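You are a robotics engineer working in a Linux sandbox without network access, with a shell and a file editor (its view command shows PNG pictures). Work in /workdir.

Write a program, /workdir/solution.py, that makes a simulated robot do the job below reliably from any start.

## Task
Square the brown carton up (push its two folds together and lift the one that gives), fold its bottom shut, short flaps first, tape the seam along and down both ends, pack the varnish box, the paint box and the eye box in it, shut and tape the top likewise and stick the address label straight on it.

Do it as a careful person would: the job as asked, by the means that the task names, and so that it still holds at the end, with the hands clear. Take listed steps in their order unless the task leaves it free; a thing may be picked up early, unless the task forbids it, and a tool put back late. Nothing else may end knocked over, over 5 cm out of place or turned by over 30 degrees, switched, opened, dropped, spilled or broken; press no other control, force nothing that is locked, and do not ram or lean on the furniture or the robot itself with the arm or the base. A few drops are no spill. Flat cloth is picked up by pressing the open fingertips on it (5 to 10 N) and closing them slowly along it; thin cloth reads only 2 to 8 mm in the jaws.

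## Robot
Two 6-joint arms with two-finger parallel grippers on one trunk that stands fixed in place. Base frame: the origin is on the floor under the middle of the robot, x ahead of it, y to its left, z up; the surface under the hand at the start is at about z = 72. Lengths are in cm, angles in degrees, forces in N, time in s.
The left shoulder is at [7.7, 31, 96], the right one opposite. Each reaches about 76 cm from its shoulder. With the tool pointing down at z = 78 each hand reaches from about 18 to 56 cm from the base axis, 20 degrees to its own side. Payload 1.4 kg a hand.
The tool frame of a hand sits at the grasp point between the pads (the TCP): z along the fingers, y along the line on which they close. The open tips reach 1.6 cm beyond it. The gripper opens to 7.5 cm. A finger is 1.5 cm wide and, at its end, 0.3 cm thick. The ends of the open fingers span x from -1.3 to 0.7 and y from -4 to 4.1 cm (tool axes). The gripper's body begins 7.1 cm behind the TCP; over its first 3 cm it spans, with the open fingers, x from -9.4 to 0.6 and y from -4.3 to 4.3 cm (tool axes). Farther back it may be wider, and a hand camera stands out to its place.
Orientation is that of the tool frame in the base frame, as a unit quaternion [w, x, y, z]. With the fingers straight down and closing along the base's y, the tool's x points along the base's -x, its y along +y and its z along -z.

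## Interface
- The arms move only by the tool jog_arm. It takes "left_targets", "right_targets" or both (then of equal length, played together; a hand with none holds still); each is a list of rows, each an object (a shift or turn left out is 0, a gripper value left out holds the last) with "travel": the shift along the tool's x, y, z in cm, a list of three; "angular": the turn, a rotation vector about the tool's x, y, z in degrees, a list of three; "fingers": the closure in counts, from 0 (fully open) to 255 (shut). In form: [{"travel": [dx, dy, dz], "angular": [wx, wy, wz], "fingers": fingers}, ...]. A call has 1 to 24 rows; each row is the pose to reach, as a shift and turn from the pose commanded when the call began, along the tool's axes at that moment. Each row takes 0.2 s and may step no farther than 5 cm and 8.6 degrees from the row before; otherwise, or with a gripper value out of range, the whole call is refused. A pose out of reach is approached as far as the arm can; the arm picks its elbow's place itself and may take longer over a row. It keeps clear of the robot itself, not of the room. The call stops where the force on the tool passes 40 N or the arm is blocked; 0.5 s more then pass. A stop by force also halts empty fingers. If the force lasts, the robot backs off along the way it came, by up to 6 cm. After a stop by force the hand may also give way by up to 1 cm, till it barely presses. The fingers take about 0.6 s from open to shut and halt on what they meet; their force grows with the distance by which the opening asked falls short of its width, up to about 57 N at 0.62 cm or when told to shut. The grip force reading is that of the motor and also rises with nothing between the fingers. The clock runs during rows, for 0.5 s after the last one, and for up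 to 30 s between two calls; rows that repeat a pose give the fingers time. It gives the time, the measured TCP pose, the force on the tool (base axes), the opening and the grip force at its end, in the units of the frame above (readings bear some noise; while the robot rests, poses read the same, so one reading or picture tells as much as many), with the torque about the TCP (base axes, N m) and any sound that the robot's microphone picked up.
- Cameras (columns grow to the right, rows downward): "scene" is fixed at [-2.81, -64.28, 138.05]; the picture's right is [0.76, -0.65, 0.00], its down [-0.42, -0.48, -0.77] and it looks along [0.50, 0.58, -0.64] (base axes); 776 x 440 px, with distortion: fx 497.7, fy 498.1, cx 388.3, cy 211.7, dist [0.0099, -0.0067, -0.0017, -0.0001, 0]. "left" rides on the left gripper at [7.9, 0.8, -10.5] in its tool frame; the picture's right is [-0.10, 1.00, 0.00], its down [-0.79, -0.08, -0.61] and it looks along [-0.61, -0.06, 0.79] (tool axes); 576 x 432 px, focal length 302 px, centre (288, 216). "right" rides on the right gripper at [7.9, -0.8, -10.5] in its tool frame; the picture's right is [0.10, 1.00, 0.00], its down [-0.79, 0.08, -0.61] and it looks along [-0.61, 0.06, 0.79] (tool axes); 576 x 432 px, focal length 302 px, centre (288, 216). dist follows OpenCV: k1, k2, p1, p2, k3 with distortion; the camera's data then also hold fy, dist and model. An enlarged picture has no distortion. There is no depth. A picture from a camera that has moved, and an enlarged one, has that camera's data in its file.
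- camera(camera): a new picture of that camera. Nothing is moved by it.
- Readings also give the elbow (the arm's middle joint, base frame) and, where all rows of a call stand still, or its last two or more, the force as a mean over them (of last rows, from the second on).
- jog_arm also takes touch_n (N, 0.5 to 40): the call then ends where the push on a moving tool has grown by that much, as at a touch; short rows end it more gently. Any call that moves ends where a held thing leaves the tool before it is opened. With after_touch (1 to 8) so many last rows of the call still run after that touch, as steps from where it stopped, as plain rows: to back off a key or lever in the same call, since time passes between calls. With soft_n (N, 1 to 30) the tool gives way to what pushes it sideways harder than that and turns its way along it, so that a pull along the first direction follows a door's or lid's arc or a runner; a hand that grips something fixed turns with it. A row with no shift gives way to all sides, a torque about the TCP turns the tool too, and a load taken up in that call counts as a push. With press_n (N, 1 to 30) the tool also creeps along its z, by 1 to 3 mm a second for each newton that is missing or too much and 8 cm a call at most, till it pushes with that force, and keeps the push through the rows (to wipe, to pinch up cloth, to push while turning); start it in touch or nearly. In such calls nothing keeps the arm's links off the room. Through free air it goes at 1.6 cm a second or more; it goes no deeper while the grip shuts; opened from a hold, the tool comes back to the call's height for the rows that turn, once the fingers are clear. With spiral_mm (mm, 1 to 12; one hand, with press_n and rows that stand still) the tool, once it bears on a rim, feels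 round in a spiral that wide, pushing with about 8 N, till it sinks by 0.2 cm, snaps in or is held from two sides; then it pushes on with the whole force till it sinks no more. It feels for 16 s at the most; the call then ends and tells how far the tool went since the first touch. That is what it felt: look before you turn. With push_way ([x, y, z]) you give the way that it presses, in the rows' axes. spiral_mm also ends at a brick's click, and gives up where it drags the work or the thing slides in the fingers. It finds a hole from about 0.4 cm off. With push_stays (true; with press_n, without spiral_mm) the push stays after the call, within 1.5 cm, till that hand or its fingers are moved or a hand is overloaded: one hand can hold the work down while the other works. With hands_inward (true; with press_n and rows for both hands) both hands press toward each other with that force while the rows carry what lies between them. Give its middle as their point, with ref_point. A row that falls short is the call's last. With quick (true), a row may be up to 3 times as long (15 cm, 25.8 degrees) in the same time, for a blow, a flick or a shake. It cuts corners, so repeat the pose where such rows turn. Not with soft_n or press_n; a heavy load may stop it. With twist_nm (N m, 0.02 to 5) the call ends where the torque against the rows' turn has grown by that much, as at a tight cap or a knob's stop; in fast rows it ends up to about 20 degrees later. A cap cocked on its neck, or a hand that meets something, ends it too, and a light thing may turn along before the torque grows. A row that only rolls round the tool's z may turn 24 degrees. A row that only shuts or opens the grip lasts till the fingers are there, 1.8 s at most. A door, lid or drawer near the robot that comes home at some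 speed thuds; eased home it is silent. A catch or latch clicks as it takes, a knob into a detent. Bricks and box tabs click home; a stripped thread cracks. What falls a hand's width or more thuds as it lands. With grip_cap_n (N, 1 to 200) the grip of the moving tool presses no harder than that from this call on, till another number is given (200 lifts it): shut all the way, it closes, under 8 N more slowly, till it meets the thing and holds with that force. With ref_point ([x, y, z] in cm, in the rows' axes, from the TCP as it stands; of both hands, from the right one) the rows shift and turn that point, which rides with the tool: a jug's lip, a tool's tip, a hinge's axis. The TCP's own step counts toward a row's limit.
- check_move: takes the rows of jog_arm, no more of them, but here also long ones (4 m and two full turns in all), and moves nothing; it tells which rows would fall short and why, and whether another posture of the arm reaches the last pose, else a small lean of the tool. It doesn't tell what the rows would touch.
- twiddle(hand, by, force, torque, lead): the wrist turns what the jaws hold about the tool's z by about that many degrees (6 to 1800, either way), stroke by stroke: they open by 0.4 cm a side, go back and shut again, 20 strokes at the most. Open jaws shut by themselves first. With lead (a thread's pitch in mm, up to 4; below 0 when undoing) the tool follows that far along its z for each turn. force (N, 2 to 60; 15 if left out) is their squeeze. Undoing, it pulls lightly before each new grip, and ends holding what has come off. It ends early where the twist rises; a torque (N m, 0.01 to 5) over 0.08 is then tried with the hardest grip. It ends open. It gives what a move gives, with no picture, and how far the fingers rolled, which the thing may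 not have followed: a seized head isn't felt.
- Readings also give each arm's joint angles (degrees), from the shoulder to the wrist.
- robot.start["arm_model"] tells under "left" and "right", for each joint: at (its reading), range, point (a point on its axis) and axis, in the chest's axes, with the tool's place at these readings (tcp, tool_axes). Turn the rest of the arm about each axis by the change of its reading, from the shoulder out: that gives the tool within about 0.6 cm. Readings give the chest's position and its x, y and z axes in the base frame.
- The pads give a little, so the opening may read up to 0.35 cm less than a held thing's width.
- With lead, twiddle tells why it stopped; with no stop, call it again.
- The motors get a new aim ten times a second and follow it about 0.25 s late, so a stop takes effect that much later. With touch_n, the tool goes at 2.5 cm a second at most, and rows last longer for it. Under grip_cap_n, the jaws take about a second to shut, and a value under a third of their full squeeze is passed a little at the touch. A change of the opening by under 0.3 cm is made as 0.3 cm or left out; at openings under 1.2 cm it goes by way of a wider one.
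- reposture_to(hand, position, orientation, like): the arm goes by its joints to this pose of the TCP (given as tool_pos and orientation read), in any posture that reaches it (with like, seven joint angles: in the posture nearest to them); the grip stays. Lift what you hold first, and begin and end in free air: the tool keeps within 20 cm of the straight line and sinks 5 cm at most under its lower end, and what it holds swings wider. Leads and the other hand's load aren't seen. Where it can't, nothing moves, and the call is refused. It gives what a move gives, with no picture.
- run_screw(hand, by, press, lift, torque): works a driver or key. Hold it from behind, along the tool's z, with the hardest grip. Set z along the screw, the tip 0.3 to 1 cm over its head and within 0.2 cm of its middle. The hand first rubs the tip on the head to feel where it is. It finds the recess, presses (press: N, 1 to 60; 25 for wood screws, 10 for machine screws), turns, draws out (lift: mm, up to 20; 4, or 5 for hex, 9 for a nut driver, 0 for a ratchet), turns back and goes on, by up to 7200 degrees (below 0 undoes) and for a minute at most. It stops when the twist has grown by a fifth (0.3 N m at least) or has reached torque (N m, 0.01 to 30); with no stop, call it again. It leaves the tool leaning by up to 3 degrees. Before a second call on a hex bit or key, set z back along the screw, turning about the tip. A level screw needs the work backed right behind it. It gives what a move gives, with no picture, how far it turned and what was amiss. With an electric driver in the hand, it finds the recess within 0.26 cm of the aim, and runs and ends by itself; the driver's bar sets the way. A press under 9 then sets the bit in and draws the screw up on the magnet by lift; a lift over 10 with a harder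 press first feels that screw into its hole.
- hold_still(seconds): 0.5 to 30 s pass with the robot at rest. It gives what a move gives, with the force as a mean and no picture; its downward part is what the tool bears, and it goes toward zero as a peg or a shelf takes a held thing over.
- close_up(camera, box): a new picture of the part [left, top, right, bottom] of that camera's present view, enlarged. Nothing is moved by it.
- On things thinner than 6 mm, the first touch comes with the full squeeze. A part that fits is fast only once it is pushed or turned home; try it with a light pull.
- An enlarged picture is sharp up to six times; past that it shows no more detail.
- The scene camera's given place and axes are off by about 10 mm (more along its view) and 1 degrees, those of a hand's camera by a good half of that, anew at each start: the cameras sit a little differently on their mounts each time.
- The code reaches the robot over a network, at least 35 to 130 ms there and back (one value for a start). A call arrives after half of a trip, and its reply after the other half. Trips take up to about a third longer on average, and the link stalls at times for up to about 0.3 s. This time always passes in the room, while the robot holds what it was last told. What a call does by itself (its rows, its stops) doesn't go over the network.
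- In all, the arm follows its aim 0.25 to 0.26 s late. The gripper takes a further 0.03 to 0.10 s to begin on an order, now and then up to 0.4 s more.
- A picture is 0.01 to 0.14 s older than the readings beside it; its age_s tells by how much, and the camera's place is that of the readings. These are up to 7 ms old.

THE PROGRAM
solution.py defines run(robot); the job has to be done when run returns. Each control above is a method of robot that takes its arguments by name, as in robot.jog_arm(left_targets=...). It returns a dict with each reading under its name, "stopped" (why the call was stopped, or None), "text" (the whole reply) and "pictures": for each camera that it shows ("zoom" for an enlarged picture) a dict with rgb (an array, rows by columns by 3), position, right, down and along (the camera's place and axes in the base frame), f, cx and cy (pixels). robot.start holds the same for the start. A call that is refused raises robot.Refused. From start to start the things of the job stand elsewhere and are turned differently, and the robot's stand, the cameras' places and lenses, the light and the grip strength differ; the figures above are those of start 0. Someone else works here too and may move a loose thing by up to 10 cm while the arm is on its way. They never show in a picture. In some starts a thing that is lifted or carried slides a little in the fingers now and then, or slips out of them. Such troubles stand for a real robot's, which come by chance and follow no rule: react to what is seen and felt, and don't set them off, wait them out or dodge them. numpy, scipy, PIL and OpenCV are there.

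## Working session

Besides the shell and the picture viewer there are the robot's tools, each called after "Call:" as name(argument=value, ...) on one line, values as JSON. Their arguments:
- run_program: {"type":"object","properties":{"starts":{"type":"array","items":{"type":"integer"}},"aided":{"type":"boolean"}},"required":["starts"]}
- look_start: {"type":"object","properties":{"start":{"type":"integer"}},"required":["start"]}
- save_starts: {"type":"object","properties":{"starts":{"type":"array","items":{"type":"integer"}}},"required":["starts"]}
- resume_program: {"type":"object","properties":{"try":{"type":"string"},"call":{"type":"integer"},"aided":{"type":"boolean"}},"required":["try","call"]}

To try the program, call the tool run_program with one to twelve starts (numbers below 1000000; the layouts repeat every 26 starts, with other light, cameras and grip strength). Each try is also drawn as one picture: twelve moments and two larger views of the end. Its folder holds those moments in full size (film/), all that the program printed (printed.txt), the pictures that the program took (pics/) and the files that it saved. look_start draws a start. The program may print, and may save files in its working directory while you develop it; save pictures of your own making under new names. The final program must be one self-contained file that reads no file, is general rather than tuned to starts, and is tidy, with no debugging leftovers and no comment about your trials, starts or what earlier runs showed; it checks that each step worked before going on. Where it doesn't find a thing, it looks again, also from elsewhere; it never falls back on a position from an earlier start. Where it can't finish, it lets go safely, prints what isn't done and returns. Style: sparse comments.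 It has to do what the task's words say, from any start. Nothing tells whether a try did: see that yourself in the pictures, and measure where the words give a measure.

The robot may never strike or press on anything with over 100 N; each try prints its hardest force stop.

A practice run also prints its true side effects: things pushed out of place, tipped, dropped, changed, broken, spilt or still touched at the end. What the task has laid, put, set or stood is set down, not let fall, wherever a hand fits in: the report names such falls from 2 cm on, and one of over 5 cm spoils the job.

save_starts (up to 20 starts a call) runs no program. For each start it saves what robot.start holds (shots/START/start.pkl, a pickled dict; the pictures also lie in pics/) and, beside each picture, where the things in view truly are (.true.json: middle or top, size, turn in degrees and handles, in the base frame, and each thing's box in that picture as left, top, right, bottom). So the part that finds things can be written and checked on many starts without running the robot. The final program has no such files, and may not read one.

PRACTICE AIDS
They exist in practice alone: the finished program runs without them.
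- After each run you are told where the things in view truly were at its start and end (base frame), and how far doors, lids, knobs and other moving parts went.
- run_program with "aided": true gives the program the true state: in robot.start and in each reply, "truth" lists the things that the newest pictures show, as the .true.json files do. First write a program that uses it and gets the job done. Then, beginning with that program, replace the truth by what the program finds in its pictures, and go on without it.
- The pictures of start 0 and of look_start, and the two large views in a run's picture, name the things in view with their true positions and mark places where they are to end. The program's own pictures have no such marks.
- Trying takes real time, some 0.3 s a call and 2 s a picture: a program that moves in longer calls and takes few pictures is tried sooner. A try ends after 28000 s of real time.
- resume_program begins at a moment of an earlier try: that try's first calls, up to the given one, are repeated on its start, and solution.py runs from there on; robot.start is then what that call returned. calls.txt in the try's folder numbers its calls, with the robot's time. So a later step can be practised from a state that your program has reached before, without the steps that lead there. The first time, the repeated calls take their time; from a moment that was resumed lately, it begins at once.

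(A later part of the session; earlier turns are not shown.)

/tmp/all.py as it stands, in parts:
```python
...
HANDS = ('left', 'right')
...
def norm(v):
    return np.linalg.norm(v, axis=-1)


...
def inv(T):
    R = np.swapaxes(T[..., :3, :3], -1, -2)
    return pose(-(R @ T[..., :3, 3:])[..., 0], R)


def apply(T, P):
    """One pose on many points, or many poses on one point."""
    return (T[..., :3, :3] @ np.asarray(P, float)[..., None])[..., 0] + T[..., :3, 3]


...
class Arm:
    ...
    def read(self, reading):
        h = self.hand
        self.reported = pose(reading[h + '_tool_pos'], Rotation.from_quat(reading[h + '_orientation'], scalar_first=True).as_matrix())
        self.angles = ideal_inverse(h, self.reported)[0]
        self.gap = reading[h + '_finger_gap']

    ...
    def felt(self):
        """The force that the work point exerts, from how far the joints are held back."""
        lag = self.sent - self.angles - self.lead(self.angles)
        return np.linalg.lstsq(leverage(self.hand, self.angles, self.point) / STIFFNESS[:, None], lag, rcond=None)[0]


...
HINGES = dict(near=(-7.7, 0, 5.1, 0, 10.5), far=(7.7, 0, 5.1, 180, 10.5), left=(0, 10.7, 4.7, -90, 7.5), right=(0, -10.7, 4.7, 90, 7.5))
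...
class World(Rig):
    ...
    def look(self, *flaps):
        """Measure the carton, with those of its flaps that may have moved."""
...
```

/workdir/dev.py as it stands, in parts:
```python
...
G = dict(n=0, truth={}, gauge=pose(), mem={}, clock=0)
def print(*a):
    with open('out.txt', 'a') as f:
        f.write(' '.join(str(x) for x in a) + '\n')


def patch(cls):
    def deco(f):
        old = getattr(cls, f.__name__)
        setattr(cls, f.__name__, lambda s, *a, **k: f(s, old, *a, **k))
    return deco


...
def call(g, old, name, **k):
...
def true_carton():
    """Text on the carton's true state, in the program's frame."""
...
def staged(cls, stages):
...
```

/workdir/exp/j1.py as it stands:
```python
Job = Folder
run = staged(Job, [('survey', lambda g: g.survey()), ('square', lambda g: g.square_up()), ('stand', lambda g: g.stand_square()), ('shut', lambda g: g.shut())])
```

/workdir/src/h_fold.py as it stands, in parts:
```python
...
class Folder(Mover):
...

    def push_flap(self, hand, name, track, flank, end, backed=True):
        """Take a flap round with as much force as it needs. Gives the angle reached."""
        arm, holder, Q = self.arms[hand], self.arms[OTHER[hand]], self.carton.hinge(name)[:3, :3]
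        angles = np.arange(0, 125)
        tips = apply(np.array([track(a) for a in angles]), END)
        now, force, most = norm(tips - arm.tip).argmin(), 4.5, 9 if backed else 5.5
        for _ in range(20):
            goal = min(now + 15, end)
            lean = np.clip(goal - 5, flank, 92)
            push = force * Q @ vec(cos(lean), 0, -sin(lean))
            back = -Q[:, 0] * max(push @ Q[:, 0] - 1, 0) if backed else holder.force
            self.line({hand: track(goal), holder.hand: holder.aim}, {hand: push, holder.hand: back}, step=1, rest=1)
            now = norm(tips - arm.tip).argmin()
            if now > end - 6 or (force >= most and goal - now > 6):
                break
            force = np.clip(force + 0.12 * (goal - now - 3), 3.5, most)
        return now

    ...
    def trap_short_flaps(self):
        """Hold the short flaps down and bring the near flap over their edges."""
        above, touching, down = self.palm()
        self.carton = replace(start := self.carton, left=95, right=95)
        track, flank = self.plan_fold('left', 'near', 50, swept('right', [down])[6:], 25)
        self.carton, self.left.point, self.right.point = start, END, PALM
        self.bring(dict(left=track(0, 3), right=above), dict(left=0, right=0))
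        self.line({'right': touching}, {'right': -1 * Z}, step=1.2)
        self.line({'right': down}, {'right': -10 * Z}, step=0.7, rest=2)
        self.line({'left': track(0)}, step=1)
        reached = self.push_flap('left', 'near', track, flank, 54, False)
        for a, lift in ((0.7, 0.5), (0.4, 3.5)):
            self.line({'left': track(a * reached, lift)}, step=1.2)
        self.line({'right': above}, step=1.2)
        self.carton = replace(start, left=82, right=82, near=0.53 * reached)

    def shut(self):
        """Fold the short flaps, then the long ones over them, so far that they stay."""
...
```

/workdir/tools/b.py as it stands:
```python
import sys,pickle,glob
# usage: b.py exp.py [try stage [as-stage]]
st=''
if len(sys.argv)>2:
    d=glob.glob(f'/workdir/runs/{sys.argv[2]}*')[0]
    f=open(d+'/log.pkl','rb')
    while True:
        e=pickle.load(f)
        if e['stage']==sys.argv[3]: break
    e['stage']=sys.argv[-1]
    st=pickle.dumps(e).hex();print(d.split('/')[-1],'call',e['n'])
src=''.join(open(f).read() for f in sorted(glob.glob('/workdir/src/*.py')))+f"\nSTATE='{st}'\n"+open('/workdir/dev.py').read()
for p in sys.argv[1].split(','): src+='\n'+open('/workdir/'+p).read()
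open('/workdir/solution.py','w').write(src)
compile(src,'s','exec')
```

Call:
run_program(starts=[26,28,31,35,40,51], aided=true)

```text
start 26: the program ran to its end; ended at 773 s after 385 calls; force stops 0; side effects: none; picture: runs/056_start26/film.png
truly, at the start (base frame, cm): varnish box middle [35.7, 7.6, 74.1], turned 95.0 degrees; brown carton inside top [41.3, -13.8, 79.8], turned -122.0 degrees; paint box middle [46.1, 8.4, 73.6], turned 126.0 degrees; eye box middle [44.6, 21.1, 73.4], turned 63.0 degrees; address label middle [59.6, 5.0, 79.5], turned -77.0 degrees; gift tray middle [25.3, 55.0, 73.7], turned -90.0 degrees; brown carton back bottom flap middle [29.6, -24.2, 73.1], turned to 0.0 degrees (shut 90.0, open 0.0); brown carton front bottom flap middle [37.5, -11.4, 72.2], turned to 0.0 degrees (shut 90.0, open 0.0); brown carton left bottom flap middle [39.4, -9.1, 72.8], turned to 0.0 degrees (shut 90.0, open 0.0); brown carton right bottom flap middle [28.4, -27.0, 72.4], turned to -0.0 degrees (shut 90.0, open 0.0); folded yellow t-shirt middle [46.5, 54.5, 75.0], turned -89.0 degrees; brown carton back wall middle [37.2, -28.9, 73.1], turned to 178.0 degrees (shut 90.0, open 0.0); folded blue t-shirt middle [45.7, 54.9, 73.0], turned -91.0 degrees; brown carton left wall middle [46.6, -13.5, 72.8], turned to 2.0 degrees (shut 90.0, open 0.0); brown carton right wall middle [35.6, -31.4, 72.4], turned to 2.0 degrees (shut 90.0, open 0.0); brown carton back top flap middle [44.8, -33.5, 73.1], turned to 0.0 degrees (shut 90.0, open 0.0)
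truly, at the end (base frame, cm): brown carton middle [32.5, -21.0, 84.6], turned -84.0 degrees; varnish box middle [32.3, 17.4, 74.1], turned 119.0 degrees; brown carton inside top [40.1, -20.3, 89.1], turned -84.0 degrees; paint box middle [54.5, 19.2, 73.6], turned 90.0 degrees; eye box middle [44.6, 21.1, 73.4], turned 63.0 degrees; address label middle [59.6, 5.0, 79.5], turned -77.0 degrees; brown carton front bottom flap middle [33.5, -20.9, 93.4], turned to 14.3 degrees (shut 90.0, open 0.0); brown carton left bottom flap middle [39.5, -13.1, 90.4], turned to 73.9 degrees (shut 90.0, open 0.0); brown carton back bottom flap middle [47.8, -19.2, 93.5], turned to 0.1 degrees (shut 90.0, open 0.0); brown carton right bottom flap middle [40.7, -27.0, 89.7], turned to 83.9 degrees (shut 90.0, open 0.0); brown carton left wall middle [39.1, -9.5, 84.6], turned to 91.2 degrees (shut 90.0, open 0.0); brown carton back wall middle [47.8, -19.2, 84.6], turned to 88.8 degrees (shut 90.0, open 0.0); brown carton right wall middle [41.2, -30.7, 84.6], turned to 91.2 degrees (shut 90.0, open 0.0); brown carton front top flap middle [32.6, -21.0, 75.8], turned to 1.5 degrees (shut 90.0, open 0.0); brown carton left top flap middle [39.1, -9.5, 76.2], turned to 0.0 degrees (shut 90.0, open 0.0); brown carton right top flap middle [41.2, -30.7, 76.2], turned to -0.0 degrees (shut 90.0, open 0.0)
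truly, parts that move: brown carton back bottom flap turns from 90 (shut) to 0 (open) degrees: 0 at the start, -0.6 to 12.3 on the way, 0.1 at the end; brown carton front bottom flap turns from 90 (shut) to 0 (open) degrees: 0 at the start, -1.2 to 33.5 on the way, 14.3 at the end; brown carton left bottom flap turns from 90 (shut) to 0 (open) degrees: 0 at the start, 0 to 115.1 on the way, 73.9 at the end; brown carton right bottom flap turns from 90 (shut) to 0 (open) degrees: -0 at the start, -0 to 109.8 on the way, 83.9 at the end; brown carton back wall turns from 90 (shut) to 0 (open) degrees: 178 at the start, 45 to 178 on the way, 88.8 at the end; brown carton left wall turns from 90 (shut) to 0 (open) degrees: 2 at the start, 2 to 135 on the way, 91.2 at the end; brown carton right wall turns from 90 (shut) to 0 (open) degrees: 2 at the start, 2 to 135 on the way, 91.2 at the end; brown carton back top flap turns from 90 (shut) to 0 (open) degrees: 0 at the start, 0 to 10.6 on the way, 0.8 at the end

start 28: the program ran to its end; ended at 148 s after 64 calls; force stops 0; side effects: none; picture: runs/056_start28/film.png
truly, at the start (base frame, cm): brown carton middle [51.1, -21.2, 72.2], turned -70.0 degrees; varnish box middle [41.7, 8.4, 74.1], turned -131.0 degrees; brown carton inside top [46.9, -22.7, 79.8], turned -70.0 degrees; paint box middle [56.0, 20.3, 73.6], turned 82.0 degrees; eye box middle [45.1, 21.2, 73.4], turned 25.0 degrees; address label middle [53.0, 3.0, 79.5], turned -104.0 degrees; brown carton left bottom flap middle [42.0, -21.3, 72.8], turned to 0.0 degrees (shut 90.0, open 0.0); brown carton front bottom flap middle [42.7, -24.2, 72.2], turned to 0.0 degrees (shut 90.0, open 0.0); brown carton left wall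 middle [50.1, -18.4, 72.8], turned to 2.0 degrees (shut 90.0, open 0.0); brown carton left top flap middle [58.1, -15.6, 72.8], turned to 0.0 degrees (shut 90.0, open 0.0); label feeder middle [55.6, 2.4, 75.7], turned -104.0 degrees; brown carton back bottom flap middle [47.7, -38.3, 73.1], turned to 0.0 degrees (shut 90.0, open 0.0); brown carton front top flap middle [59.4, -18.3, 72.2], turned to 0.0 degrees (shut 90.0, open 0.0); brown carton back wall middle [56.1, -35.4, 73.1], turned to 178.0 degrees (shut 90.0, open 0.0); brown carton right bottom flap middle [49.1, -41.1, 72.4], turned to -0.0 degrees (shut 90.0, open 0.0); brown carton back top flap middle [64.5, -32.4, 73.1], turned to 0.0 degrees (shut 90.0, open 0.0)
truly, at the end (base frame, cm): brown carton middle [42.6, -17.9, 72.2], turned -79.0 degrees; varnish box middle [41.7, 8.4, 74.1], turned -131.0 degrees; brown carton inside top [38.2, -18.8, 79.8], turned -79.0 degrees; paint box middle [56.0, 20.3, 73.6], turned 82.0 degrees; eye box middle [45.1, 21.2, 73.4], turned 25.0 degrees; address label middle [53.0, 3.0, 79.5], turned -104.0 degrees; brown carton left wall middle [42.0, -15.0, 72.8], turned to 2.0 degrees (shut 90.0, open 0.0); brown carton left bottom flap middle [33.7, -16.7, 72.8], turned to 0.0 degrees (shut 90.0, open 0.0); brown carton left top flap middle [50.3, -13.3, 72.8], turned to 0.0 degrees (shut 90.0, open 0.0); brown carton front bottom flap middle [33.9, -19.7, 72.2], turned to 0.0 degrees (shut 90.0, open 0.0); brown carton front top flap middle [51.3, -16.1, 72.2], turned to 0.0 degrees (shut 90.0, open 0.0); label feeder middle [55.6, 2.4, 75.7], turned -104.0 degrees; brown carton back bottom flap middle [36.9, -34.4, 73.1], turned to 0.0 degrees (shut 90.0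, open 0.0); brown carton back wall middle [45.6, -32.6, 73.1], turned to 178.0 degrees (shut 90.0, open 0.0); brown carton right bottom flap middle [37.9, -37.2, 72.4], turned to -0.0 degrees (shut 90.0, open 0.0); brown carton right wall middle [46.2, -35.6, 72.4], turned to 2.0 degrees (shut 90.0, open 0.0)
truly, parts that move: brown carton left bottom flap turns from 90 (shut) to 0 (open) degrees: 0 at the start, 0 to 0 on the way, 0 at the end; brown carton front bottom flap turns from 90 (shut) to 0 (open) degrees: 0 at the start, 0 to 0 on the way, 0 at the end; brown carton left wall turns from 90 (shut) to 0 (open) degrees: 2 at the start, 2 to 2 on the way, 2 at the end; brown carton left top flap turns from 90 (shut) to 0 (open) degrees: 0 at the start, 0 to 0 on the way, 0 at the end; brown carton back bottom flap turns from 90 (shut) to 0 (open) degrees: 0 at the start, 0 to 0 on the way, 0 at the end; brown carton front top flap turns from 90 (shut) to 0 (open) degrees: 0 at the start, 0 to 0 on the way, 0 at the end; brown carton back wall turns from 90 (shut) to 0 (open) degrees: 178 at the start, 178 to 178 on the way, 178 at the end; brown carton right bottom flap turns from 90 (shut) to 0 (open) degrees: -0 at the start, -0 to -0 on the way, -0 at the end

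start 31: the program ran to its end; ended at 768 s after 383 calls; force stops 0; side effects: none; picture: runs/056_start31/film.png
truly, at the start (base frame, cm): brown carton middle [44.1, -29.9, 72.2], turned -92.0 degrees; varnish box middle [30.2, 0.6, 74.1], turned 90.0 degrees; brown carton inside top [39.6, -29.8, 79.8], turned -92.0 degrees; paint box middle [43.2, -6.7, 73.6], turned -99.0 degrees; eye box middle [48.9, 13.3, 73.4], turned 163.0 degrees; address label middle [55.3, 2.0, 79.5], turned -90.0 degrees; folded yellow t-shirt middle [46.5, 49.6, 75.0], turned -89.0 degrees; folded blue t-shirt middle [45.7, 49.9, 73.0], turned -91.0 degrees; brown carton left bottom flap middle [35.7, -26.7, 72.8], turned to 0.0 degrees (shut 90.0, open 0.0); brown carton front bottom flap middle [35.2, -29.7, 72.2], turned to 0.0 degrees (shut 90.0, open 0.0); brown carton back bottom flap middle [34.7, -44.6, 73.1], turned to 0.0 degrees (shut 90.0, open 0.0); brown carton left wall middle [44.2, -26.9, 72.8], turned to 2.0 degrees (shut 90.0, open 0.0); brown carton back wall middle [43.6, -44.9, 73.1], turned to 178.0 degrees (shut 90.0, open 0.0); brown carton left top flap middle [52.7, -27.2, 72.8], turned to 0.0 degrees (shut 90.0, open 0.0); brown carton front top flap middle [52.9, -30.2, 72.2], turned to 0.0 degrees (shut 90.0, open 0.0); brown carton back top flap middle [52.5, -45.2, 73.1], turned to 0.0 degrees (shut 90.0, open 0.0)
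truly, at the end (base frame, cm): brown carton middle [31.0, -20.3, 84.6], turned -103.0 degrees; varnish box middle [33.0, 7.8, 74.1], turned 120.0 degrees; brown carton inside top [38.5, -22.0, 89.1], turned -103.0 degrees; paint box middle [38.7, 19.8, 73.6], turned -90.0 degrees; eye box middle [48.9, 13.3, 73.4], turned 163.0 degrees; address label middle [55.3, 2.0, 79.5], turned -90.0 degrees; brown carton front bottom flap middle [31.7, -20.5, 93.5], turned to 10.8 degrees (shut 90.0, open 0.0); brown carton left bottom flap middle [40.1, -15.1, 90.5], turned to 72.6 degrees (shut 90.0, open 0.0); brown carton back bottom flap middle [45.9, -23.6, 93.5], turned to 1.5 degrees (shut 90.0, open 0.0); brown carton right bottom flap middle [36.9, -28.7, 90.1], turned to 78.2 degrees (shut 90.0, open 0.0); brown carton left wall middle [40.9, -11.6, 84.6], turned to 90.5 degrees (shut 90.0, open 0.0); brown carton back wall middle [46.0, -23.6, 84.6], turned to 89.5 degrees (shut 90.0, open 0.0); brown carton right wall middle [36.1, -32.4, 84.6], turned to 90.5 degrees (shut 90.0, open 0.0); brown carton front top flap middle [31.1, -20.3, 75.8], turned to 1.9 degrees (shut 90.0, open 0.0); brown carton left top flap middle [40.9, -11.6, 76.2], turned to 1.2 degrees (shut 90.0, open 0.0); brown carton right top flap middle [36.1, -32.4, 76.2], turned to 0.0 degrees (shut 90.0, open 0.0)
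truly, parts that move: brown carton left bottom flap turns from 90 (shut) to 0 (open) degrees: 0 at the start, 0 to 110.4 on the way, 72.6 at the end; brown carton front bottom flap turns from 90 (shut) to 0 (open) degrees: 0 at the start, -1.8 to 27.7 on the way, 10.8 at the end; brown carton back bottom flap turns from 90 (shut) to 0 (open) degrees: 0 at the start, -2.4 to 10.2 on the way, 1.5 at the end; brown carton left wall turns from 90 (shut) to 0 (open) degrees: 2 at the start, 2 to 135 on the way, 90.5 at the end; brown carton back wall turns from 90 (shut) to 0 (open) degrees: 178 at the start, 45 to 178 on the way, 89.5 at the end; brown carton left top flap turns from 90 (shut) to 0 (open) degrees: 0 at the start, 0 to 4.2 on the way, 1.2 at the end; brown carton front top flap turns from 90 (shut) to 0 (open) degrees: 0 at the start, -3 to 7.7 on the way, 1.9 at the end; brown carton back top flap turns from 90 (shut) to 0 (open) degrees: 0 at the start, -1.4 to 8.7 on the way, 4.4 at the end

start 35: the program ran to its end; ended at 451 s after 225 calls; force stops 0; side effects: none; picture: runs/056_start35/film.png
truly, at the start (base frame, cm): varnish box middle [36.5, 29.6, 74.1], turned -94.0 degrees; brown carton inside top [45.1, -6.5, 79.8], turned -122.0 degrees; paint box middle [41.8, 12.4, 73.6], turned -89.0 degrees; eye box middle [48.6, 26.8, 73.4], turned 93.0 degrees; address label middle [51.1, 12.8, 79.5], turned -108.0 degrees; brown carton back bottom flap middle [33.4, -16.8, 73.1], turned to 0.0 degrees (shut 90.0, open 0.0); brown carton right bottom flap middle [32.1, -19.6, 72.4], turned to -0.0 degrees (shut 90.0, open 0.0); brown carton back wall middle [40.9, -21.5, 73.1], turned to 178.0 degrees (shut 90.0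, open 0.0); brown carton front bottom flap middle [41.4, -4.1, 72.2], turned to 0.0 degrees (shut 90.0, open 0.0); brown carton right wall middle [39.3, -24.1, 72.4], turned to 2.0 degrees (shut 90.0, open 0.0); brown carton left bottom flap middle [43.3, -1.8, 72.8], turned to 0.0 degrees (shut 90.0, open 0.0); brown carton left wall middle [50.5, -6.3, 72.8], turned to 2.0 degrees (shut 90.0, open 0.0); brown carton back top flap middle [48.5, -26.3, 73.1], turned to 0.0 degrees (shut 90.0, open 0.0); brown carton right top flap middle [46.5, -28.6, 72.4], turned to -0.0 degrees (shut 90.0, open 0.0); label feeder middle [53.5, 12.0, 75.7], turned -108.0 degrees; brown carton front top flap middle [56.4, -13.6, 72.2], turned to 0.0 degrees (shut 90.0, open 0.0)
truly, at the end (base frame, cm): brown carton middle [37.4, -13.2, 84.6], turned -111.0 degrees; varnish box middle [36.5, 29.6, 74.1], turned -94.0 degrees; brown carton inside top [44.5, -16.0, 89.1], turned -111.0 degrees; paint box middle [41.8, 12.4, 73.6], turned -89.0 degrees; eye box middle [48.6, 26.8, 73.4], turned 93.0 degrees; address label middle [51.1, 12.8, 79.5], turned -108.0 degrees; brown carton front bottom flap middle [38.1, -13.5, 93.5], turned to 11.9 degrees (shut 90.0, open 0.0); brown carton left bottom flap middle [47.0, -9.6, 90.1], turned to 78.9 degrees (shut 90.0, open 0.0); brown carton right bottom flap middle [42.0, -22.6, 90.3], turned to 74.6 degrees (shut 90.0, open 0.0); brown carton left wall middle [48.4, -6.1, 84.6], turned to 89.4 degrees (shut 90.0, open 0.0); brown carton back bottom flap middle [51.6, -18.9, 93.5], turned to 1.4 degrees (shut 90.0, open 0.0); brown carton right wall middle [40.6, -26.0, 84.6], turned to 89.4 degrees (shut 90.0, open 0.0); brown carton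 left top flap middle [48.4, -6.1, 76.2], turned to 0.0 degrees (shut 90.0, open 0.0); label feeder middle [53.5, 12.0, 75.7], turned -108.0 degrees; brown carton back wall middle [51.7, -18.9, 84.6], turned to 90.6 degrees (shut 90.0, open 0.0); brown carton front top flap middle [37.5, -13.2, 75.8], turned to 1.9 degrees (shut 90.0, open 0.0)
truly, parts that move: brown carton back bottom flap turns from 90 (shut) to 0 (open) degrees: 0 at the start, -0.6 to 11.1 on the way, 1.4 at the end; brown carton right bottom flap turns from 90 (shut) to 0 (open) degrees: -0 at the start, -0 to 109.2 on the way, 74.6 at the end; brown carton back wall turns from 90 (shut) to 0 (open) degrees: 178 at the start, 45 to 178 on the way, 90.6 at the end; brown carton front bottom flap turns from 90 (shut) to 0 (open) degrees: 0 at the start, -1 to 29.6 on the way, 11.9 at the end; brown carton right wall turns from 90 (shut) to 0 (open) degrees: 2 at the start, 2 to 135 on the way, 89.4 at the end; brown carton left bottom flap turns from 90 (shut) to 0 (open) degrees: 0 at the start, 0 to 115.5 on the way, 78.9 at the end; brown carton left wall turns from 90 (shut) to 0 (open) degrees: 2 at the start, 2 to 135 on the way, 89.4 at the end; brown carton back top flap turns from 90 (shut) to 0 (open) degrees: 0 at the start, 0 to 6.4 on the way, 0.7 at the end

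start 40: the program ran to its end; ended at 245 s after 141 calls; force stops 1, the hardest at 42 N; side effects: order label is still touched; picture: runs/056_start40/film.png
truly, at the start (base frame, cm): brown carton middle [39.7, -0.2, 72.2], turned -98.0 degrees; varnish box middle [27.3, 18.0, 74.1], turned -90.0 degrees; brown carton inside top [35.3, 0.4, 79.8], turned -98.0 degrees; paint box middle [35.8, 18.0, 73.6], turned -90.0 degrees; eye box middle [38.3, 27.7, 73.4], turned -127.0 degrees; address label middle [50.3, 22.0, 79.5], turned -90.0 degrees; brown carton front bottom flap middle [30.9, 1.0, 72.2], turned to 0.0 degrees (shut 90.0, open 0.0); brown carton left bottom flap middle [31.7, 3.9, 72.8], turned to 0.0 degrees (shut 90.0, open 0.0); brown carton back bottom flap middle [28.8, -13.9, 73.1], turned to 0.0 degrees (shut 90.0, open 0.0); brown carton right bottom flap middle [28.8, -16.9, 72.4], turned to -0.0 degrees (shut 90.0, open 0.0); brown carton left wall middle [40.1, 2.7, 72.8], turned to 2.0 degrees (shut 90.0, open 0.0); brown carton back wall middle [37.6, -15.1, 73.1], turned to 178.0 degrees (shut 90.0, open 0.0); brown carton right wall middle [37.2, -18.1, 72.4], turned to 2.0 degrees (shut 90.0, open 0.0); brown carton left top flap middle [48.5, 1.6, 72.8], turned to 0.0 degrees (shut 90.0, open 0.0); brown carton front top flap middle [48.5, -1.5, 72.2], turned to 0.0 degrees (shut 90.0, open 0.0); label feeder middle [52.9, 22.0, 75.7], turned -90.0 degrees
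truly, at the end (base frame, cm): brown carton middle [41.7, 8.4, 72.2], turned -100.0 degrees; varnish box middle [32.0, 36.2, 74.1], turned -149.0 degrees; brown carton inside top [37.3, 9.2, 79.9], turned -100.0 degrees; paint box middle [42.4, 26.5, 73.6], turned -98.0 degrees; eye box middle [34.7, 29.6, 73.4], turned -118.0 degrees; address label middle [52.1, 23.4, 81.1], turned -99.0 degrees; label feeder middle [53.9, 23.1, 75.7], turned -99.0 degrees; brown carton left wall middle [42.3, 11.3, 72.9], turned to 2.2 degrees (shut 90.0, open 0.0); brown carton left bottom flap middle [33.9, 12.9, 72.9], turned to 0.0 degrees (shut 90.0, open 0.0); brown carton left top flap middle [50.6, 9.8, 72.9], turned to 0.0 degrees (shut 90.0, open 0.0); brown carton front bottom flap middle [33.0, 10.0, 72.2], turned to 0.0 degrees (shut 90.0, open 0.0); brown carton front top flap middle [50.4, 6.7, 72.2], turned to -0.0 degrees (shut 90.0, open 0.0); brown carton back wall middle [39.0, -6.4, 73.2], turned to 177.8 degrees (shut 90.0, open 0.0); brown carton back bottom flap middle [30.2, -4.8, 73.2], turned to 0.0 degrees (shut 90.0, open 0.0); brown carton right wall middle [38.4, -9.4, 72.5], turned to 2.2 degrees (shut 90.0, open 0.0); brown carton right bottom flap middle [30.1, -7.8, 72.5], turned to -0.0 degrees (shut 90.0, open 0.0)
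truly, parts that move: brown carton front bottom flap turns from 90 (shut) to 0 (open) degrees: 0 at the start, 0 to 0.1 on the way, 0 at the end; brown carton left bottom flap turns from 90 (shut) to 0 (open) degrees: 0 at the start, 0 to 0 on the way, 0 at the end; brown carton back bottom flap turns from 90 (shut) to 0 (open) degrees: 0 at the start, 0 to 0 on the way, 0 at the end; brown carton right bottom flap turns from 90 (shut) to 0 (open) degrees: -0 at the start, -0.1 to -0 on the way, -0 at the end; brown carton left wall turns from 90 (shut) to 0 (open) degrees: 2 at the start, 2 to 25.1 on the way, 2.2 at the end; brown carton back wall turns from 90 (shut) to 0 (open) degrees: 178 at the start, 154.9 to 178 on the way, 177.8 at the end; brown carton right wall turns from 90 (shut) to 0 (open) degrees: 2 at the start, 2 to 25.1 on the way, 2.2 at the end; brown carton left top flap turns from 90 (shut) to 0 (open) degrees: 0 at the start, 0 to 0 on the way, 0 at the end

start 51: the program ran to its end; ended at 807 s after 378 calls; force stops 0; side effects: none; picture: runs/056_start51/film.png
truly, at the start (base frame, cm): varnish box middle [27.7, -1.8, 74.1], turned -62.0 degrees; brown carton inside top [34.3, -19.5, 79.8], turned -90.0 degrees; paint box middle [38.4, -1.2, 73.6], turned -148.0 degrees; eye box middle [38.5, 21.2, 73.4], turned 71.0 degrees; address label middle [50.3, 7.0, 79.5], turned -90.0 degrees; folded yellow t-shirt middle [41.5, 54.5, 75.0], turned -89.0 degrees; folded blue t-shirt middle [40.7, 54.9, 73.0], turned -91.0 degrees; brown carton back wall middle [38.8, -34.5, 73.1], turned to 178.0 degrees (shut 90.0, open 0.0); brown carton left wall middle [38.8, -16.5, 72.8], turned to 2.0 degrees (shut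 90.0, open 0.0); brown carton front bottom flap middle [29.9, -19.5, 72.2], turned to 0.0 degrees (shut 90.0, open 0.0); brown carton left bottom flap middle [30.3, -16.5, 72.8], turned to 0.0 degrees (shut 90.0, open 0.0); brown carton back bottom flap middle [29.9, -34.5, 73.1], turned to 0.0 degrees (shut 90.0, open 0.0); brown carton right wall middle [38.8, -37.5, 72.4], turned to 2.0 degrees (shut 90.0, open 0.0); brown carton right bottom flap middle [30.3, -37.5, 72.4], turned to -0.0 degrees (shut 90.0, open 0.0); brown carton left top flap middle [47.3, -16.5, 72.8], turned to 0.0 degrees (shut 90.0, open 0.0); brown carton front top flap middle [47.7, -19.5, 72.2], turned to 0.0 degrees (shut 90.0, open 0.0)
truly, at the end (base frame, cm): brown carton middle [34.0, -19.5, 84.6], turned -101.0 degrees; varnish box middle [30.5, 25.7, 74.1], turned -120.0 degrees; brown carton inside top [41.6, -20.9, 89.1], turned -101.0 degrees; paint box middle [34.7, 10.3, 73.6], turned -180.0 degrees; eye box middle [38.5, 21.2, 73.4], turned 71.0 degrees; address label middle [50.3, 7.0, 79.5], turned -90.0 degrees; brown carton front bottom flap middle [35.0, -19.7, 93.4], turned to 15.0 degrees (shut 90.0, open 0.0); brown carton left bottom flap middle [43.0, -13.9, 90.3], turned to 75.4 degrees (shut 90.0, open 0.0); brown carton back bottom flap middle [49.3, -22.0, 93.5], turned to -0.7 degrees (shut 90.0, open 0.0); brown carton right bottom flap middle [40.3, -27.5, 89.8], turned to 83.3 degrees (shut 90.0, open 0.0); brown carton left wall middle [43.6, -10.3, 84.6], turned to 91.0 degrees (shut 90.0, open 0.0); brown carton back wall middle [49.2, -22.0, 84.6], turned to 89.0 degrees (shut 90.0, open 0.0); brown carton right wall middle [39.7, -31.3, 84.6],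 turned to 91.0 degrees (shut 90.0, open 0.0); brown carton front top flap middle [34.1, -19.5, 75.8], turned to 1.4 degrees (shut 90.0, open 0.0); brown carton left top flap middle [43.6, -10.3, 76.2], turned to 1.2 degrees (shut 90.0, open 0.0); brown carton right top flap middle [39.7, -31.3, 76.2], turned to -0.0 degrees (shut 90.0, open 0.0)
truly, parts that move: brown carton back wall turns from 90 (shut) to 0 (open) degrees: 178 at the start, 45 to 178 on the way, 89 at the end; brown carton left wall turns from 90 (shut) to 0 (open) degrees: 2 at the start, 2 to 135 on the way, 91 at the end; brown carton front bottom flap turns from 90 (shut) to 0 (open) degrees: 0 at the start, -1.4 to 32.7 on the way, 15 at the end; brown carton left bottom flap turns from 90 (shut) to 0 (open) degrees: 0 at the start, 0 to 112.7 on the way, 75.4 at the end; brown carton back bottom flap turns from 90 (shut) to 0 (open) degrees: 0 at the start, -0.7 to 0 on the way, -0.7 at the end; brown carton right wall turns from 90 (shut) to 0 (open) degrees: 2 at the start, 2 to 135 on the way, 91 at the end; brown carton right bottom flap turns from 90 (shut) to 0 (open) degrees: -0 at the start, -0 to 111.9 on the way, 83.3 at the end; brown carton left top flap turns from 90 (shut) to 0 (open) degrees: 0 at the start, 0 to 6.1 on the way, 1.2 at the end
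```

```bash
cd /workdir
for s in 26 28 40; do echo "#### $s"; cat runs/056_start$s/out.txt | sed 's/ like/ L/; s/skew/sk/g; s/up [-0-9.]* //' | cut -c1-170 | head -48; done
```

```text
#### 26
== survey call 0 t 0
edge 25.75 flat(42,-22,-31)e0.3 leaf(74,-25,1)e0.4 labe(62,6,14)e0.1 tape(48,-59,-9)e0.1 varn(36,8,-84)e0.1 pain(46,9,-53)e0.1 eye (45,22,65)e0.2
== square call 52 t 93.9
52 > pick left varnish box
55 seen varnish box True [101.26   0.6 ] err -0.0 0.0 yaw 0.7
60 > release left [32.8 18. ]
64 > pick left paint box
67 seen paint box True [60.86  0.64] err -0.1 0.1 yaw -0.3
72 > release left [54.8 20. ]
76 > slide_flat [ 40.  -18.3]
86 seen flat carton True [2095.34    0.93] err -0.1 -0.2 yaw 0.8
86 > open_flat 20
116 SEEN (40.5 -13.5) yaw -1.0 sk -11.8 n0 f0 l0 r0 L 0.97 1s | TRUE (40.5 -13.4 z79.7) yaw -0.8 sk -11.5 
== stand call 116 t 213.8
116 > carry (37.0 -15.0) yaw 0.0 sk 0.0 n0 f0 l0 r0 0.7
131 SEEN (36.7 -15.0) yaw -0.1 sk 0.6 n0 f0 l0 r0 L 0.83 1s | TRUE (36.9 -14.9 z84.6) yaw 0.1 sk 0.2 
== shut call 131 t 249.7
136 SEEN (37.0 -14.9) yaw 0.5 sk 1.5 n0 f2 l3 r1 L 0.85 1s | TRUE (36.9 -14.9 z84.6) yaw 0.1 sk 0.2 
136 > fold right right 110
157 SEEN (36.9 -15.1) yaw 0.2 sk -1.1 n0 f2 l3 r55 L 0.83 1s | TRUE (36.8 -15.2 z84.6) yaw 1.0 sk -2.8 Br=53
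157 > fold left left 110
180 SEEN (37.1 -14.8) yaw 0.1 sk -2.9 n0 f1 l59 r55 L 0.84 1s | TRUE (37.0 -14.9 z84.6) yaw 0.5 sk -3.2 Bl=59 Br=53
180 > trap_short_flaps
200 SEEN (37.2 -17.1) yaw 0.2 sk -1.8 n7 f2 l76 r65 L 0.84 1s | TRUE (37.1 -17.2 z84.6) yaw 0.4 sk -0.9 Bf=7 Bl=75 Br=62
200 > trap_short_flaps
221 SEEN (38.3 -17.7) yaw 2.5 sk 0.6 n7 f0 l67 r71 L 0.86 1s | TRUE (38.3 -17.7 z84.6) yaw 2.9 sk 0.1 Bf=7 Bl=68 Br=71
221 > trap_short_flaps
242 SEEN (38.7 -17.9) yaw 0.9 sk 0.2 n16 f2 l78 r83 L 0.86 1s | TRUE (38.6 -18.0 z84.6) yaw 0.9 sk 0.7 Bf=15 Bl=76 Br=82
242 > fold right far 90
264 SEEN (38.8 -17.9) yaw 1.6 sk -0.6 n13 f3 l77 r78 L 0.85 1s | TRUE (38.7 -18.0 z84.6) yaw 1.5 sk -0.1 Bf=12 Bl=76 Br=77
264 > fold right far 90
286 SEEN (38.9 -17.9) yaw 1.4 sk -0.5 n14 f3 l75 r77 L 0.85 1s | TRUE (38.9 -18.0 z84.6) yaw 1.7 sk -0.1 Bf=12 Bl=77 Br=77
286 > trap_short_flaps
307 SEEN (39.3 -18.2) yaw 2.8 sk 1.0 n15 f3 l73 r85 L 0.86 1s | TRUE (39.2 -18.3 z84.6) yaw 2.6 sk 1.2 Bf=14 Bl=74 Br=84
307 > trap_short_flaps
328 SEEN (39.4 -18.5) yaw 2.8 sk 1.6 n16 f2 l73 r85 L 0.87 1s | TRUE (39.4 -18.5 z84.6) yaw 3.1 sk 1.2 Bf=14 Bl=74 Br=84
328 > trap_short_flaps
349 SEEN (39.8 -18.8) yaw 5.4 sk 1.1 n15 f2 l75 r85 L 0.86 1s | TRUE (39.8 -18.9 z84.6) yaw 5.1 sk 1.2 Bf=14 Bl=74 Br=84
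349 > trap_short_flaps
  score 14 ['left'] ['trap_short_flaps', 'plan_fold'] 50 [ 4.   2.2  0.3 -1.  -1.   1.7]
370 SEEN (40.1 -19.2) yaw 7.0 sk 0.7 n16 f1 l74 r84 L 0.86 1s | TRUE (40.1 -19.3 z84.6) yaw 6.5 sk 1.2 Bf=14 Bl=74 Br=84
370 > trap_short_flaps
  score 17 ['left'] ['trap_short_flaps', 'plan_fold'] 50 [ 3.4  1.7 -0.1 -1.3 -1.3  1.1]
HALT Halt('the flaps do not stay folded') [('shut', 1406)]
#### 28
== survey call 0 t 0
edge 34.0 flat(54,-29,20)e0.5 leaf(83,-25,0)e1.1 labe(55,3,-13)e0.0 tape(56,-55,3)e0.2 varn(41,9,50)e0.2 pain(56,21,82)e0.3 eye (45,22,26)e0.3
== square call 52 t 100.9
  score 21 ['left', 'right'] ['square_up', 'station'] 1 0 [1.8 1.8 4.8 5.4] [1.8 1.8 5.4 5.4]
  score 24 ['left', 'right'] ['square_up', 'opening_place'] 11 4 [ 0.  -0.5  5.   1.8  1.8] [ 2.6 -0.5  5.4  5.4  1.8  1.8]
52 > slide_flat [ 41.8 -24.5]
63 seen flat carton True [2282.13    0.96] err -0.4 -0.1 yaw 0.6
63 > open_flat 20
HALT Halt('the right hand cannot reach its work') [('square_up', 1301), ('open_flat', 1256), ('bring', 961), ('travel', 1485), ('travel', 451), ('follow', 406), ('command
#### 40
== survey call 0 t 0
edge 28.25 flat(40,-8,-7)e4.8 leaf(71,-13,0)e6.1 labe(15,12,-1)e31.7 tape(41,-45,10)e1.0 varn(28,18,90)e8.9 pain(37,18,-91)e8.6 eye (40,27,53)e10.2
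== square call 52 t 95.2
52 > pick left paint box
55 seen paint box True [55.89  0.58] err -1.2 8.4 yaw -9.0
60 > release left [51.2 28. ]
64 > pick left varnish box
67 seen varnish box True [88.43  0.53] err -2.5 8.4 yaw -8.5
72 > release left [33.2 36. ]
76 > slide_flat [42.8 -4.4]
86 seen flat carton True [2055.33    0.94] err 5.0 0.8 yaw -8.4
86 > open_flat 20
107 seen flat carton True [2196.56    0.94] err 5.7 1.5 yaw -8.0
107 > pick left paint box
110 seen paint box True [109.04   0.42] err -1.4 9.8 yaw -9.2
  score 23 ['left'] ['f', 'pick'] 29 [ 5.  -0.7  5.2  3.8]
114 seen paint box True [101.96   0.54] err -1.2 9.7 yaw -8.8
  score 23 ['left'] ['f', 'pick'] 29 [ 5.  -0.7  5.2  3.8]
120 seen paint box True [96.98  0.52] err -1.2 9.7 yaw -8.5
  score 23 ['left'] ['f', 'pick'] 33 [ 5.1 -0.7  5.1  3.8]
126 seen paint box True [103.94   0.54] err -1.3 9.7 yaw -8.4
  score 23 ['left'] ['f', 'pick'] 29 [ 5.  -0.7  5.2  3.8]
132 seen paint box True [97.85  0.52] err -1.3 9.7 yaw -8.5
STOP 134 stopped in row 5 (left hand): the force on the tool passed its limit at 42 N (the readings are from after the stop); the commanded ['shift', 'f', 'pick', 'line']
  score 23 ['left'] ['f', 'pick'] 29 [ 5.  -0.7  5.2  3.8]
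138 seen paint box True [98.24  0.52] err -1.3 9.7 yaw -8.7
HALT Halt('the paint box cannot be picked up') [('square_up', 1295), ('clear', 1139), ('shift_box', 1128), ('shift', 1122), ('pick', 1099)]
```

```bash
cd /workdir && for s in 31 35 51; do echo "#### $s"; cat runs/056_start$s/out.txt | sed 's/ like/ L/; s/skew/sk/g; s/up [-0-9.]* //; s/SEEN.*| //' | grep -v "> trap\|> release\|> pick"| cut -c1-150 | head -26; done; tail -1 runs/056_start35/out.txt; tail -1 runs/056_start28/out.txt; ls runs/056_start26/film
```

```text
#### 31
== survey call 0 t 0
edge 25.5 flat(43,-37,-1)e0.2 leaf(75,-32,0)e0.9 labe(57,2,0)e0.1 tape(45,-64,8)e0.4 varn(30,0,-90)e0.2 pain(43,-7,81)e0.1 eye (48,13,-17)e0.1
== square call 52 t 97.5
55 seen varnish box True [72.23  0.58] err 0.0 0.1 yaw -0.1
67 seen paint box True [65.81  0.6 ] err 0.2 -0.1 yaw -0.3
77 > slide_flat [ 40.2 -25.5]
87 seen flat carton True [1685.1     0.94] err -0.4 0.1 yaw 0.9
87 > open_flat 20
117 TRUE (40.4 -20.6 z79.8) yaw -2.6 sk -9.5 
== stand call 117 t 226.5
117 > carry (37.0 -20.0) yaw -6.0 sk 0.0 n0 f0 l0 r0 0.7
132 TRUE (36.8 -19.5 z84.6) yaw -9.0 sk 1.9 
== shut call 132 t 266.1
137 TRUE (36.8 -19.5 z84.6) yaw -9.0 sk 1.9 
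137 > fold right right 110
158 TRUE (37.0 -20.3 z84.6) yaw -9.3 sk -2.9 Br=49
158 > fold right right 110
174 TRUE (37.0 -20.8 z84.6) yaw -9.7 sk -2.6 Br=55
174 > fold left left 110
  score 18 ['left'] ['fold', 'plan_fold'] 49 [ 4.   2.1  0.6 -1.1 -1.4  1.9]
198 TRUE (36.6 -20.5 z84.6) yaw -9.2 sk -4.1 Bl=27 Br=55
198 > fold left left 110
  score 16 ['left'] ['fold', 'plan_fold'] 8 [5.4 5.4 4.6 2.1 0.3 5.4]
219 TRUE (36.6 -20.6 z84.6) yaw -9.1 sk -3.3 Bl=57 Br=54
240 TRUE (36.9 -20.8 z84.6) yaw -9.5 sk -0.2 Bf=10 Bl=75 Br=74
240 > fold right far 90
#### 35
== survey call 0 t 0
edge 23.75 flat(42,-16,-31)e0.3 leaf(73,-11,-1)e1.2 labe(51,11,-18)e0.1 tape(42,-53,7)e0.2 varn(34,29,86)e0.2 pain(39,11,-89)e0.1 eye (46,26,-86)e0.2
== square call 52 t 97.7
  score 24 ['left', 'right'] ['square_up', 'opening_place'] 4 7 [0.2 3.1 5.4 1.8 1.8] [ 2.8 -1.   5.4  5.4  1.   1.8]
52 > slide_flat [ 34.5 -22.5]
62 seen flat carton True [2229.9     0.93] err -0.5 -0.3 yaw 0.4
  score 21 ['left', 'right'] ['square_up', 'opening_place'] 4 6 [1.3 4.2 5.4 1.8 1.8] [ 2.3 -1.2  5.4  5.4  0.6  1.8]
62 > slide_flat [ 33.7 -23.4]
72 seen flat carton True [2215.53    0.94] err -0.5 -0.3 yaw 1.3
72 > open_flat 20
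102 TRUE (34.5 -18.5 z79.7) yaw -4.5 sk -11.6 
== stand call 102 t 198.6
102 > carry (38.0 -16.0) yaw 0.0 sk 0.0 n0 f0 l0 r0 0.7
119 TRUE (38.2 -15.7 z84.6) yaw -2.3 sk 2.1 
== shut call 119 t 240.2
124 TRUE (38.2 -15.7 z84.6) yaw -2.3 sk 2.1 
124 > fold right right 110
144 TRUE (38.1 -15.6 z84.6) yaw -0.1 sk -1.3 Br=54
144 > fold left left 110
168 TRUE (38.1 -15.6 z84.6) yaw 0.0 sk -2.9 Bl=59 Br=54
188 TRUE (38.4 -16.1 z84.6) yaw -1.9 sk -0.4 Bf=12 Bl=78 Br=75
188 > fold right far 90
  lack 2.6 left ['f', 'fold', 'bring']
  lack 0.8 right ['views_of', 'bring', 'park']
209 TRUE (39.8 -15.8 z84.6) yaw -7.5 sk -0.1 Bf=10 Bl=75 Br=75
225 TRUE (41.9 -17.2 z84.6) yaw -20.9 sk -0.6 Bf=12 Bl=79 Br=75
#### 51
== survey call 0 t 0
edge 25.5 flat(38,-27,0)e0.2 leaf(68,-27,-0)e0.2 labe(52,7,-0)e0.1 tape(39,-60,9)e0.1 varn(27,-2,-62)e0.2 pain(38,-1,32)e0.1 eye (38,21,71)e0.1
== square call 52 t 98.2
55 seen paint box True [57.75  0.6 ] err -0.0 -0.0 yaw 0.8
67 seen varnish box True [67.51  0.49] err -0.2 -0.3 yaw -1.0
76 > slide_flat [ 39.5 -21.3]
87 seen flat carton True [2267.46    0.94] err -0.3 -0.0 yaw 1.5
87 > open_flat 20
116 TRUE (37.3 -17.1 z79.8) yaw 8.4 sk -11.1 
== stand call 116 t 226.4
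116 > carry (37.0 -17.0) yaw 0.0 sk 0.0 n0 f0 l0 r0 0.7
132 TRUE (37.1 -16.9 z84.6) yaw -1.5 sk 1.5 
== shut call 132 t 266.1
137 TRUE (37.1 -16.9 z84.6) yaw -1.5 sk 1.5 
137 > fold right right 110
156 TRUE (37.3 -16.5 z84.6) yaw -0.8 sk -2.4 Br=54
156 > fold left left 110
182 TRUE (37.4 -16.1 z84.6) yaw -1.6 sk -3.1 Bl=58 Br=54
202 TRUE (38.3 -16.8 z84.6) yaw -11.6 sk 0.4 Bf=9 Bl=70 Br=76
223 TRUE (38.7 -17.1 z84.6) yaw -11.8 sk 0.6 Bf=11 Bl=73 Br=79
244 TRUE (38.9 -17.3 z84.6) yaw -11.5 sk 0.8 Bf=14 Bl=75 Br=82
264 TRUE (39.2 -17.9 z84.6) yaw -11.1 sk 1.1 Bf=13 Bl=73 Br=83
284 TRUE (39.6 -18.5 z84.6) yaw -10.9 sk 1.1 Bf=14 Bl=74 Br=83
304 TRUE (39.8 -19.0 z84.6) yaw -10.8 sk 1.1 Bf=14 Bl=74 Br=83
324 TRUE (40.0 -19.5 z84.6) yaw -10.2 sk 1.0 Bf=14 Bl=74 Br=83
344 TRUE (40.2 -19.7 z84.6) yaw -9.9 sk 1.0 Bf=15 Bl=75 Br=83
HALT Halt('the right hand cannot reach its work') [('shut', 1399), ('trap_short_flaps', 1377), ('palm', 1373), ('choose', 443)]
HALT Halt('the right hand cannot reach its work') [('square_up', 1301), ('open_flat', 1256), ('bring', 961), ('travel', 1485), ('travel', 451), ('follow', 406), ('command', 375)]
00_0s.png
01_40s.png
02_92s.png
03_131s.png
04_176s.png
05_253s.png
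06_325s.png
07_463s.png
08_537s.png
09_594s.png
10_692s.png
11_773s.png
```

View /workdir/runs/056_start26/film.png

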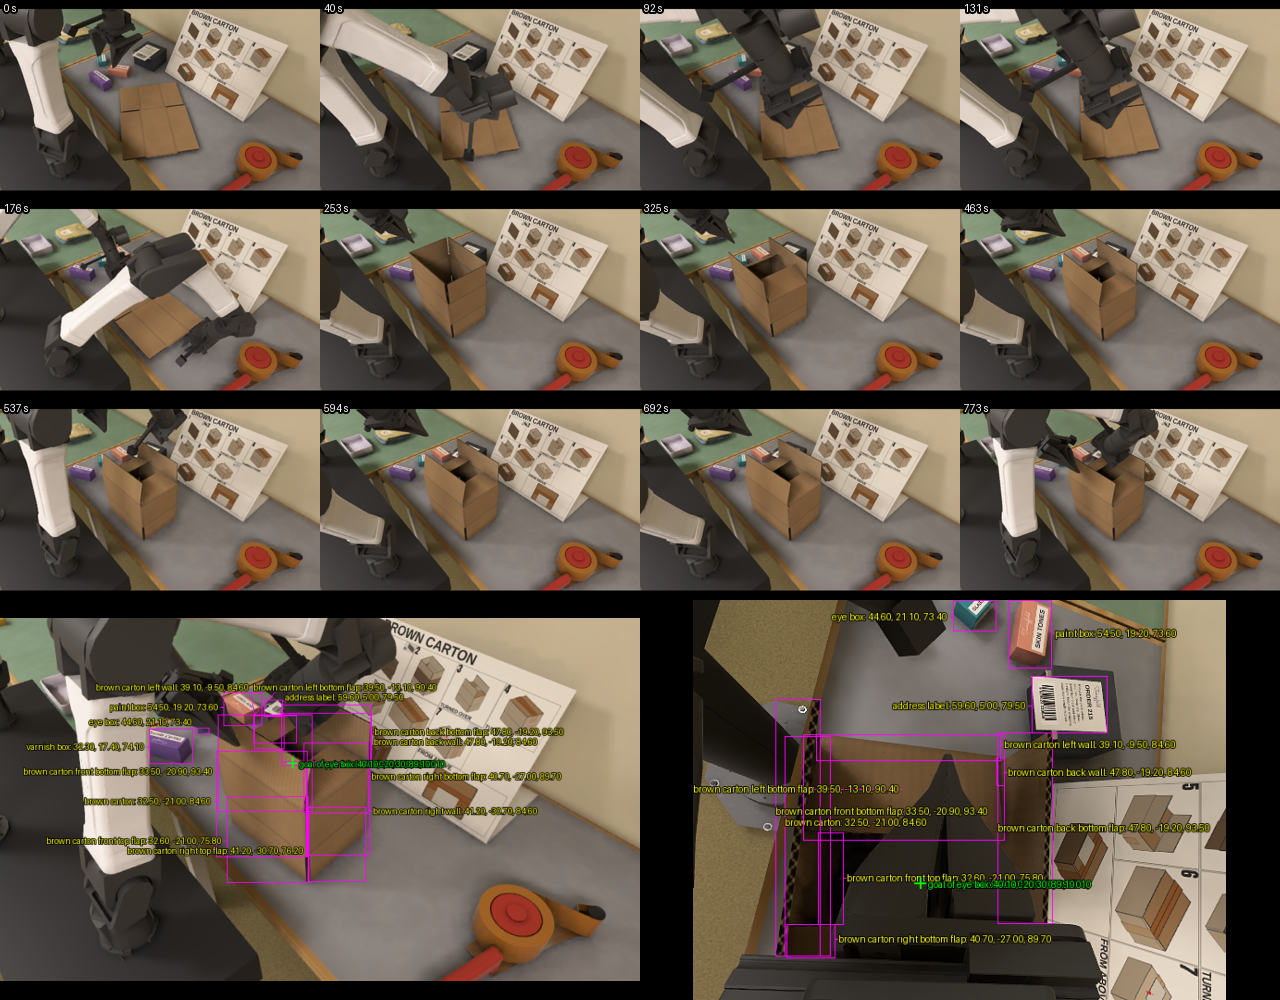

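```bash
cd /workdir && python3 - <<'E'
def sub(f,a,b,n=1):
    s=open(f).read(); assert a in s,(f,a); open(f,'w').write(s.replace(a,b,n))
sub('tools/b.py',"if e['stage']==sys.argv[3]: break","if e['stage']==sys.argv[3] or str(e['n'])==sys.argv[3]: break")
f='src/h_fold.py'
sub(f,'''    def push_flap(self, hand, name, track, flank, end, backed=True):''','''    def push_flap(self, hand, name, track, flank, end, slack=1.0):''')
sub(f,'''        now, force, most = norm(tips - arm.tip).argmin(), 4.5, 9 if backed else 5.5
''','''        now, force, most, bearing = norm(tips - arm.tip).argmin(), 4.5, 9, holder.force
''')
sub(f,'''            back = -Q[:, 0] * max(push @ Q[:, 0] - 1, 0) if backed else holder.force
''','''            back = bearing - Q[:, 0] * max(push @ Q[:, 0] - slack, 0)
''')
sub(f,"54, False)","54, 3)")
open('exp/j2.py','w').write('''Job = Folder
@patch(Rig)
def line(g, old, goals, *a, **k):
    r = old(g, goals, *a, **k)
    if G.get('trace'):
        g.call('camera', camera='scene')
        C = inv(g.carton.rim)
        print(G['n'], true_carton()[1].replace('up 1.00', ''), *[f"{h[0]} {apply(C, g.arms[h].tip).round(1)} e{(g.arms[h].tip - apply(g.arms[h].aim, g.arms[h].point)).round(1)} F{g.arms[h].felt().round(0)}" for h in HANDS])
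    return r
def t(g):
    G['trace'] = 1
    g.trap_short_flaps()
    G['trace'] = 0
    g.look(*HINGES)
run = staged(Job, [('t', t)])
''')
E
python3 tools/b.py exp/j2.py 056_start26 180 t
```

```text
056_start26 call 180
```

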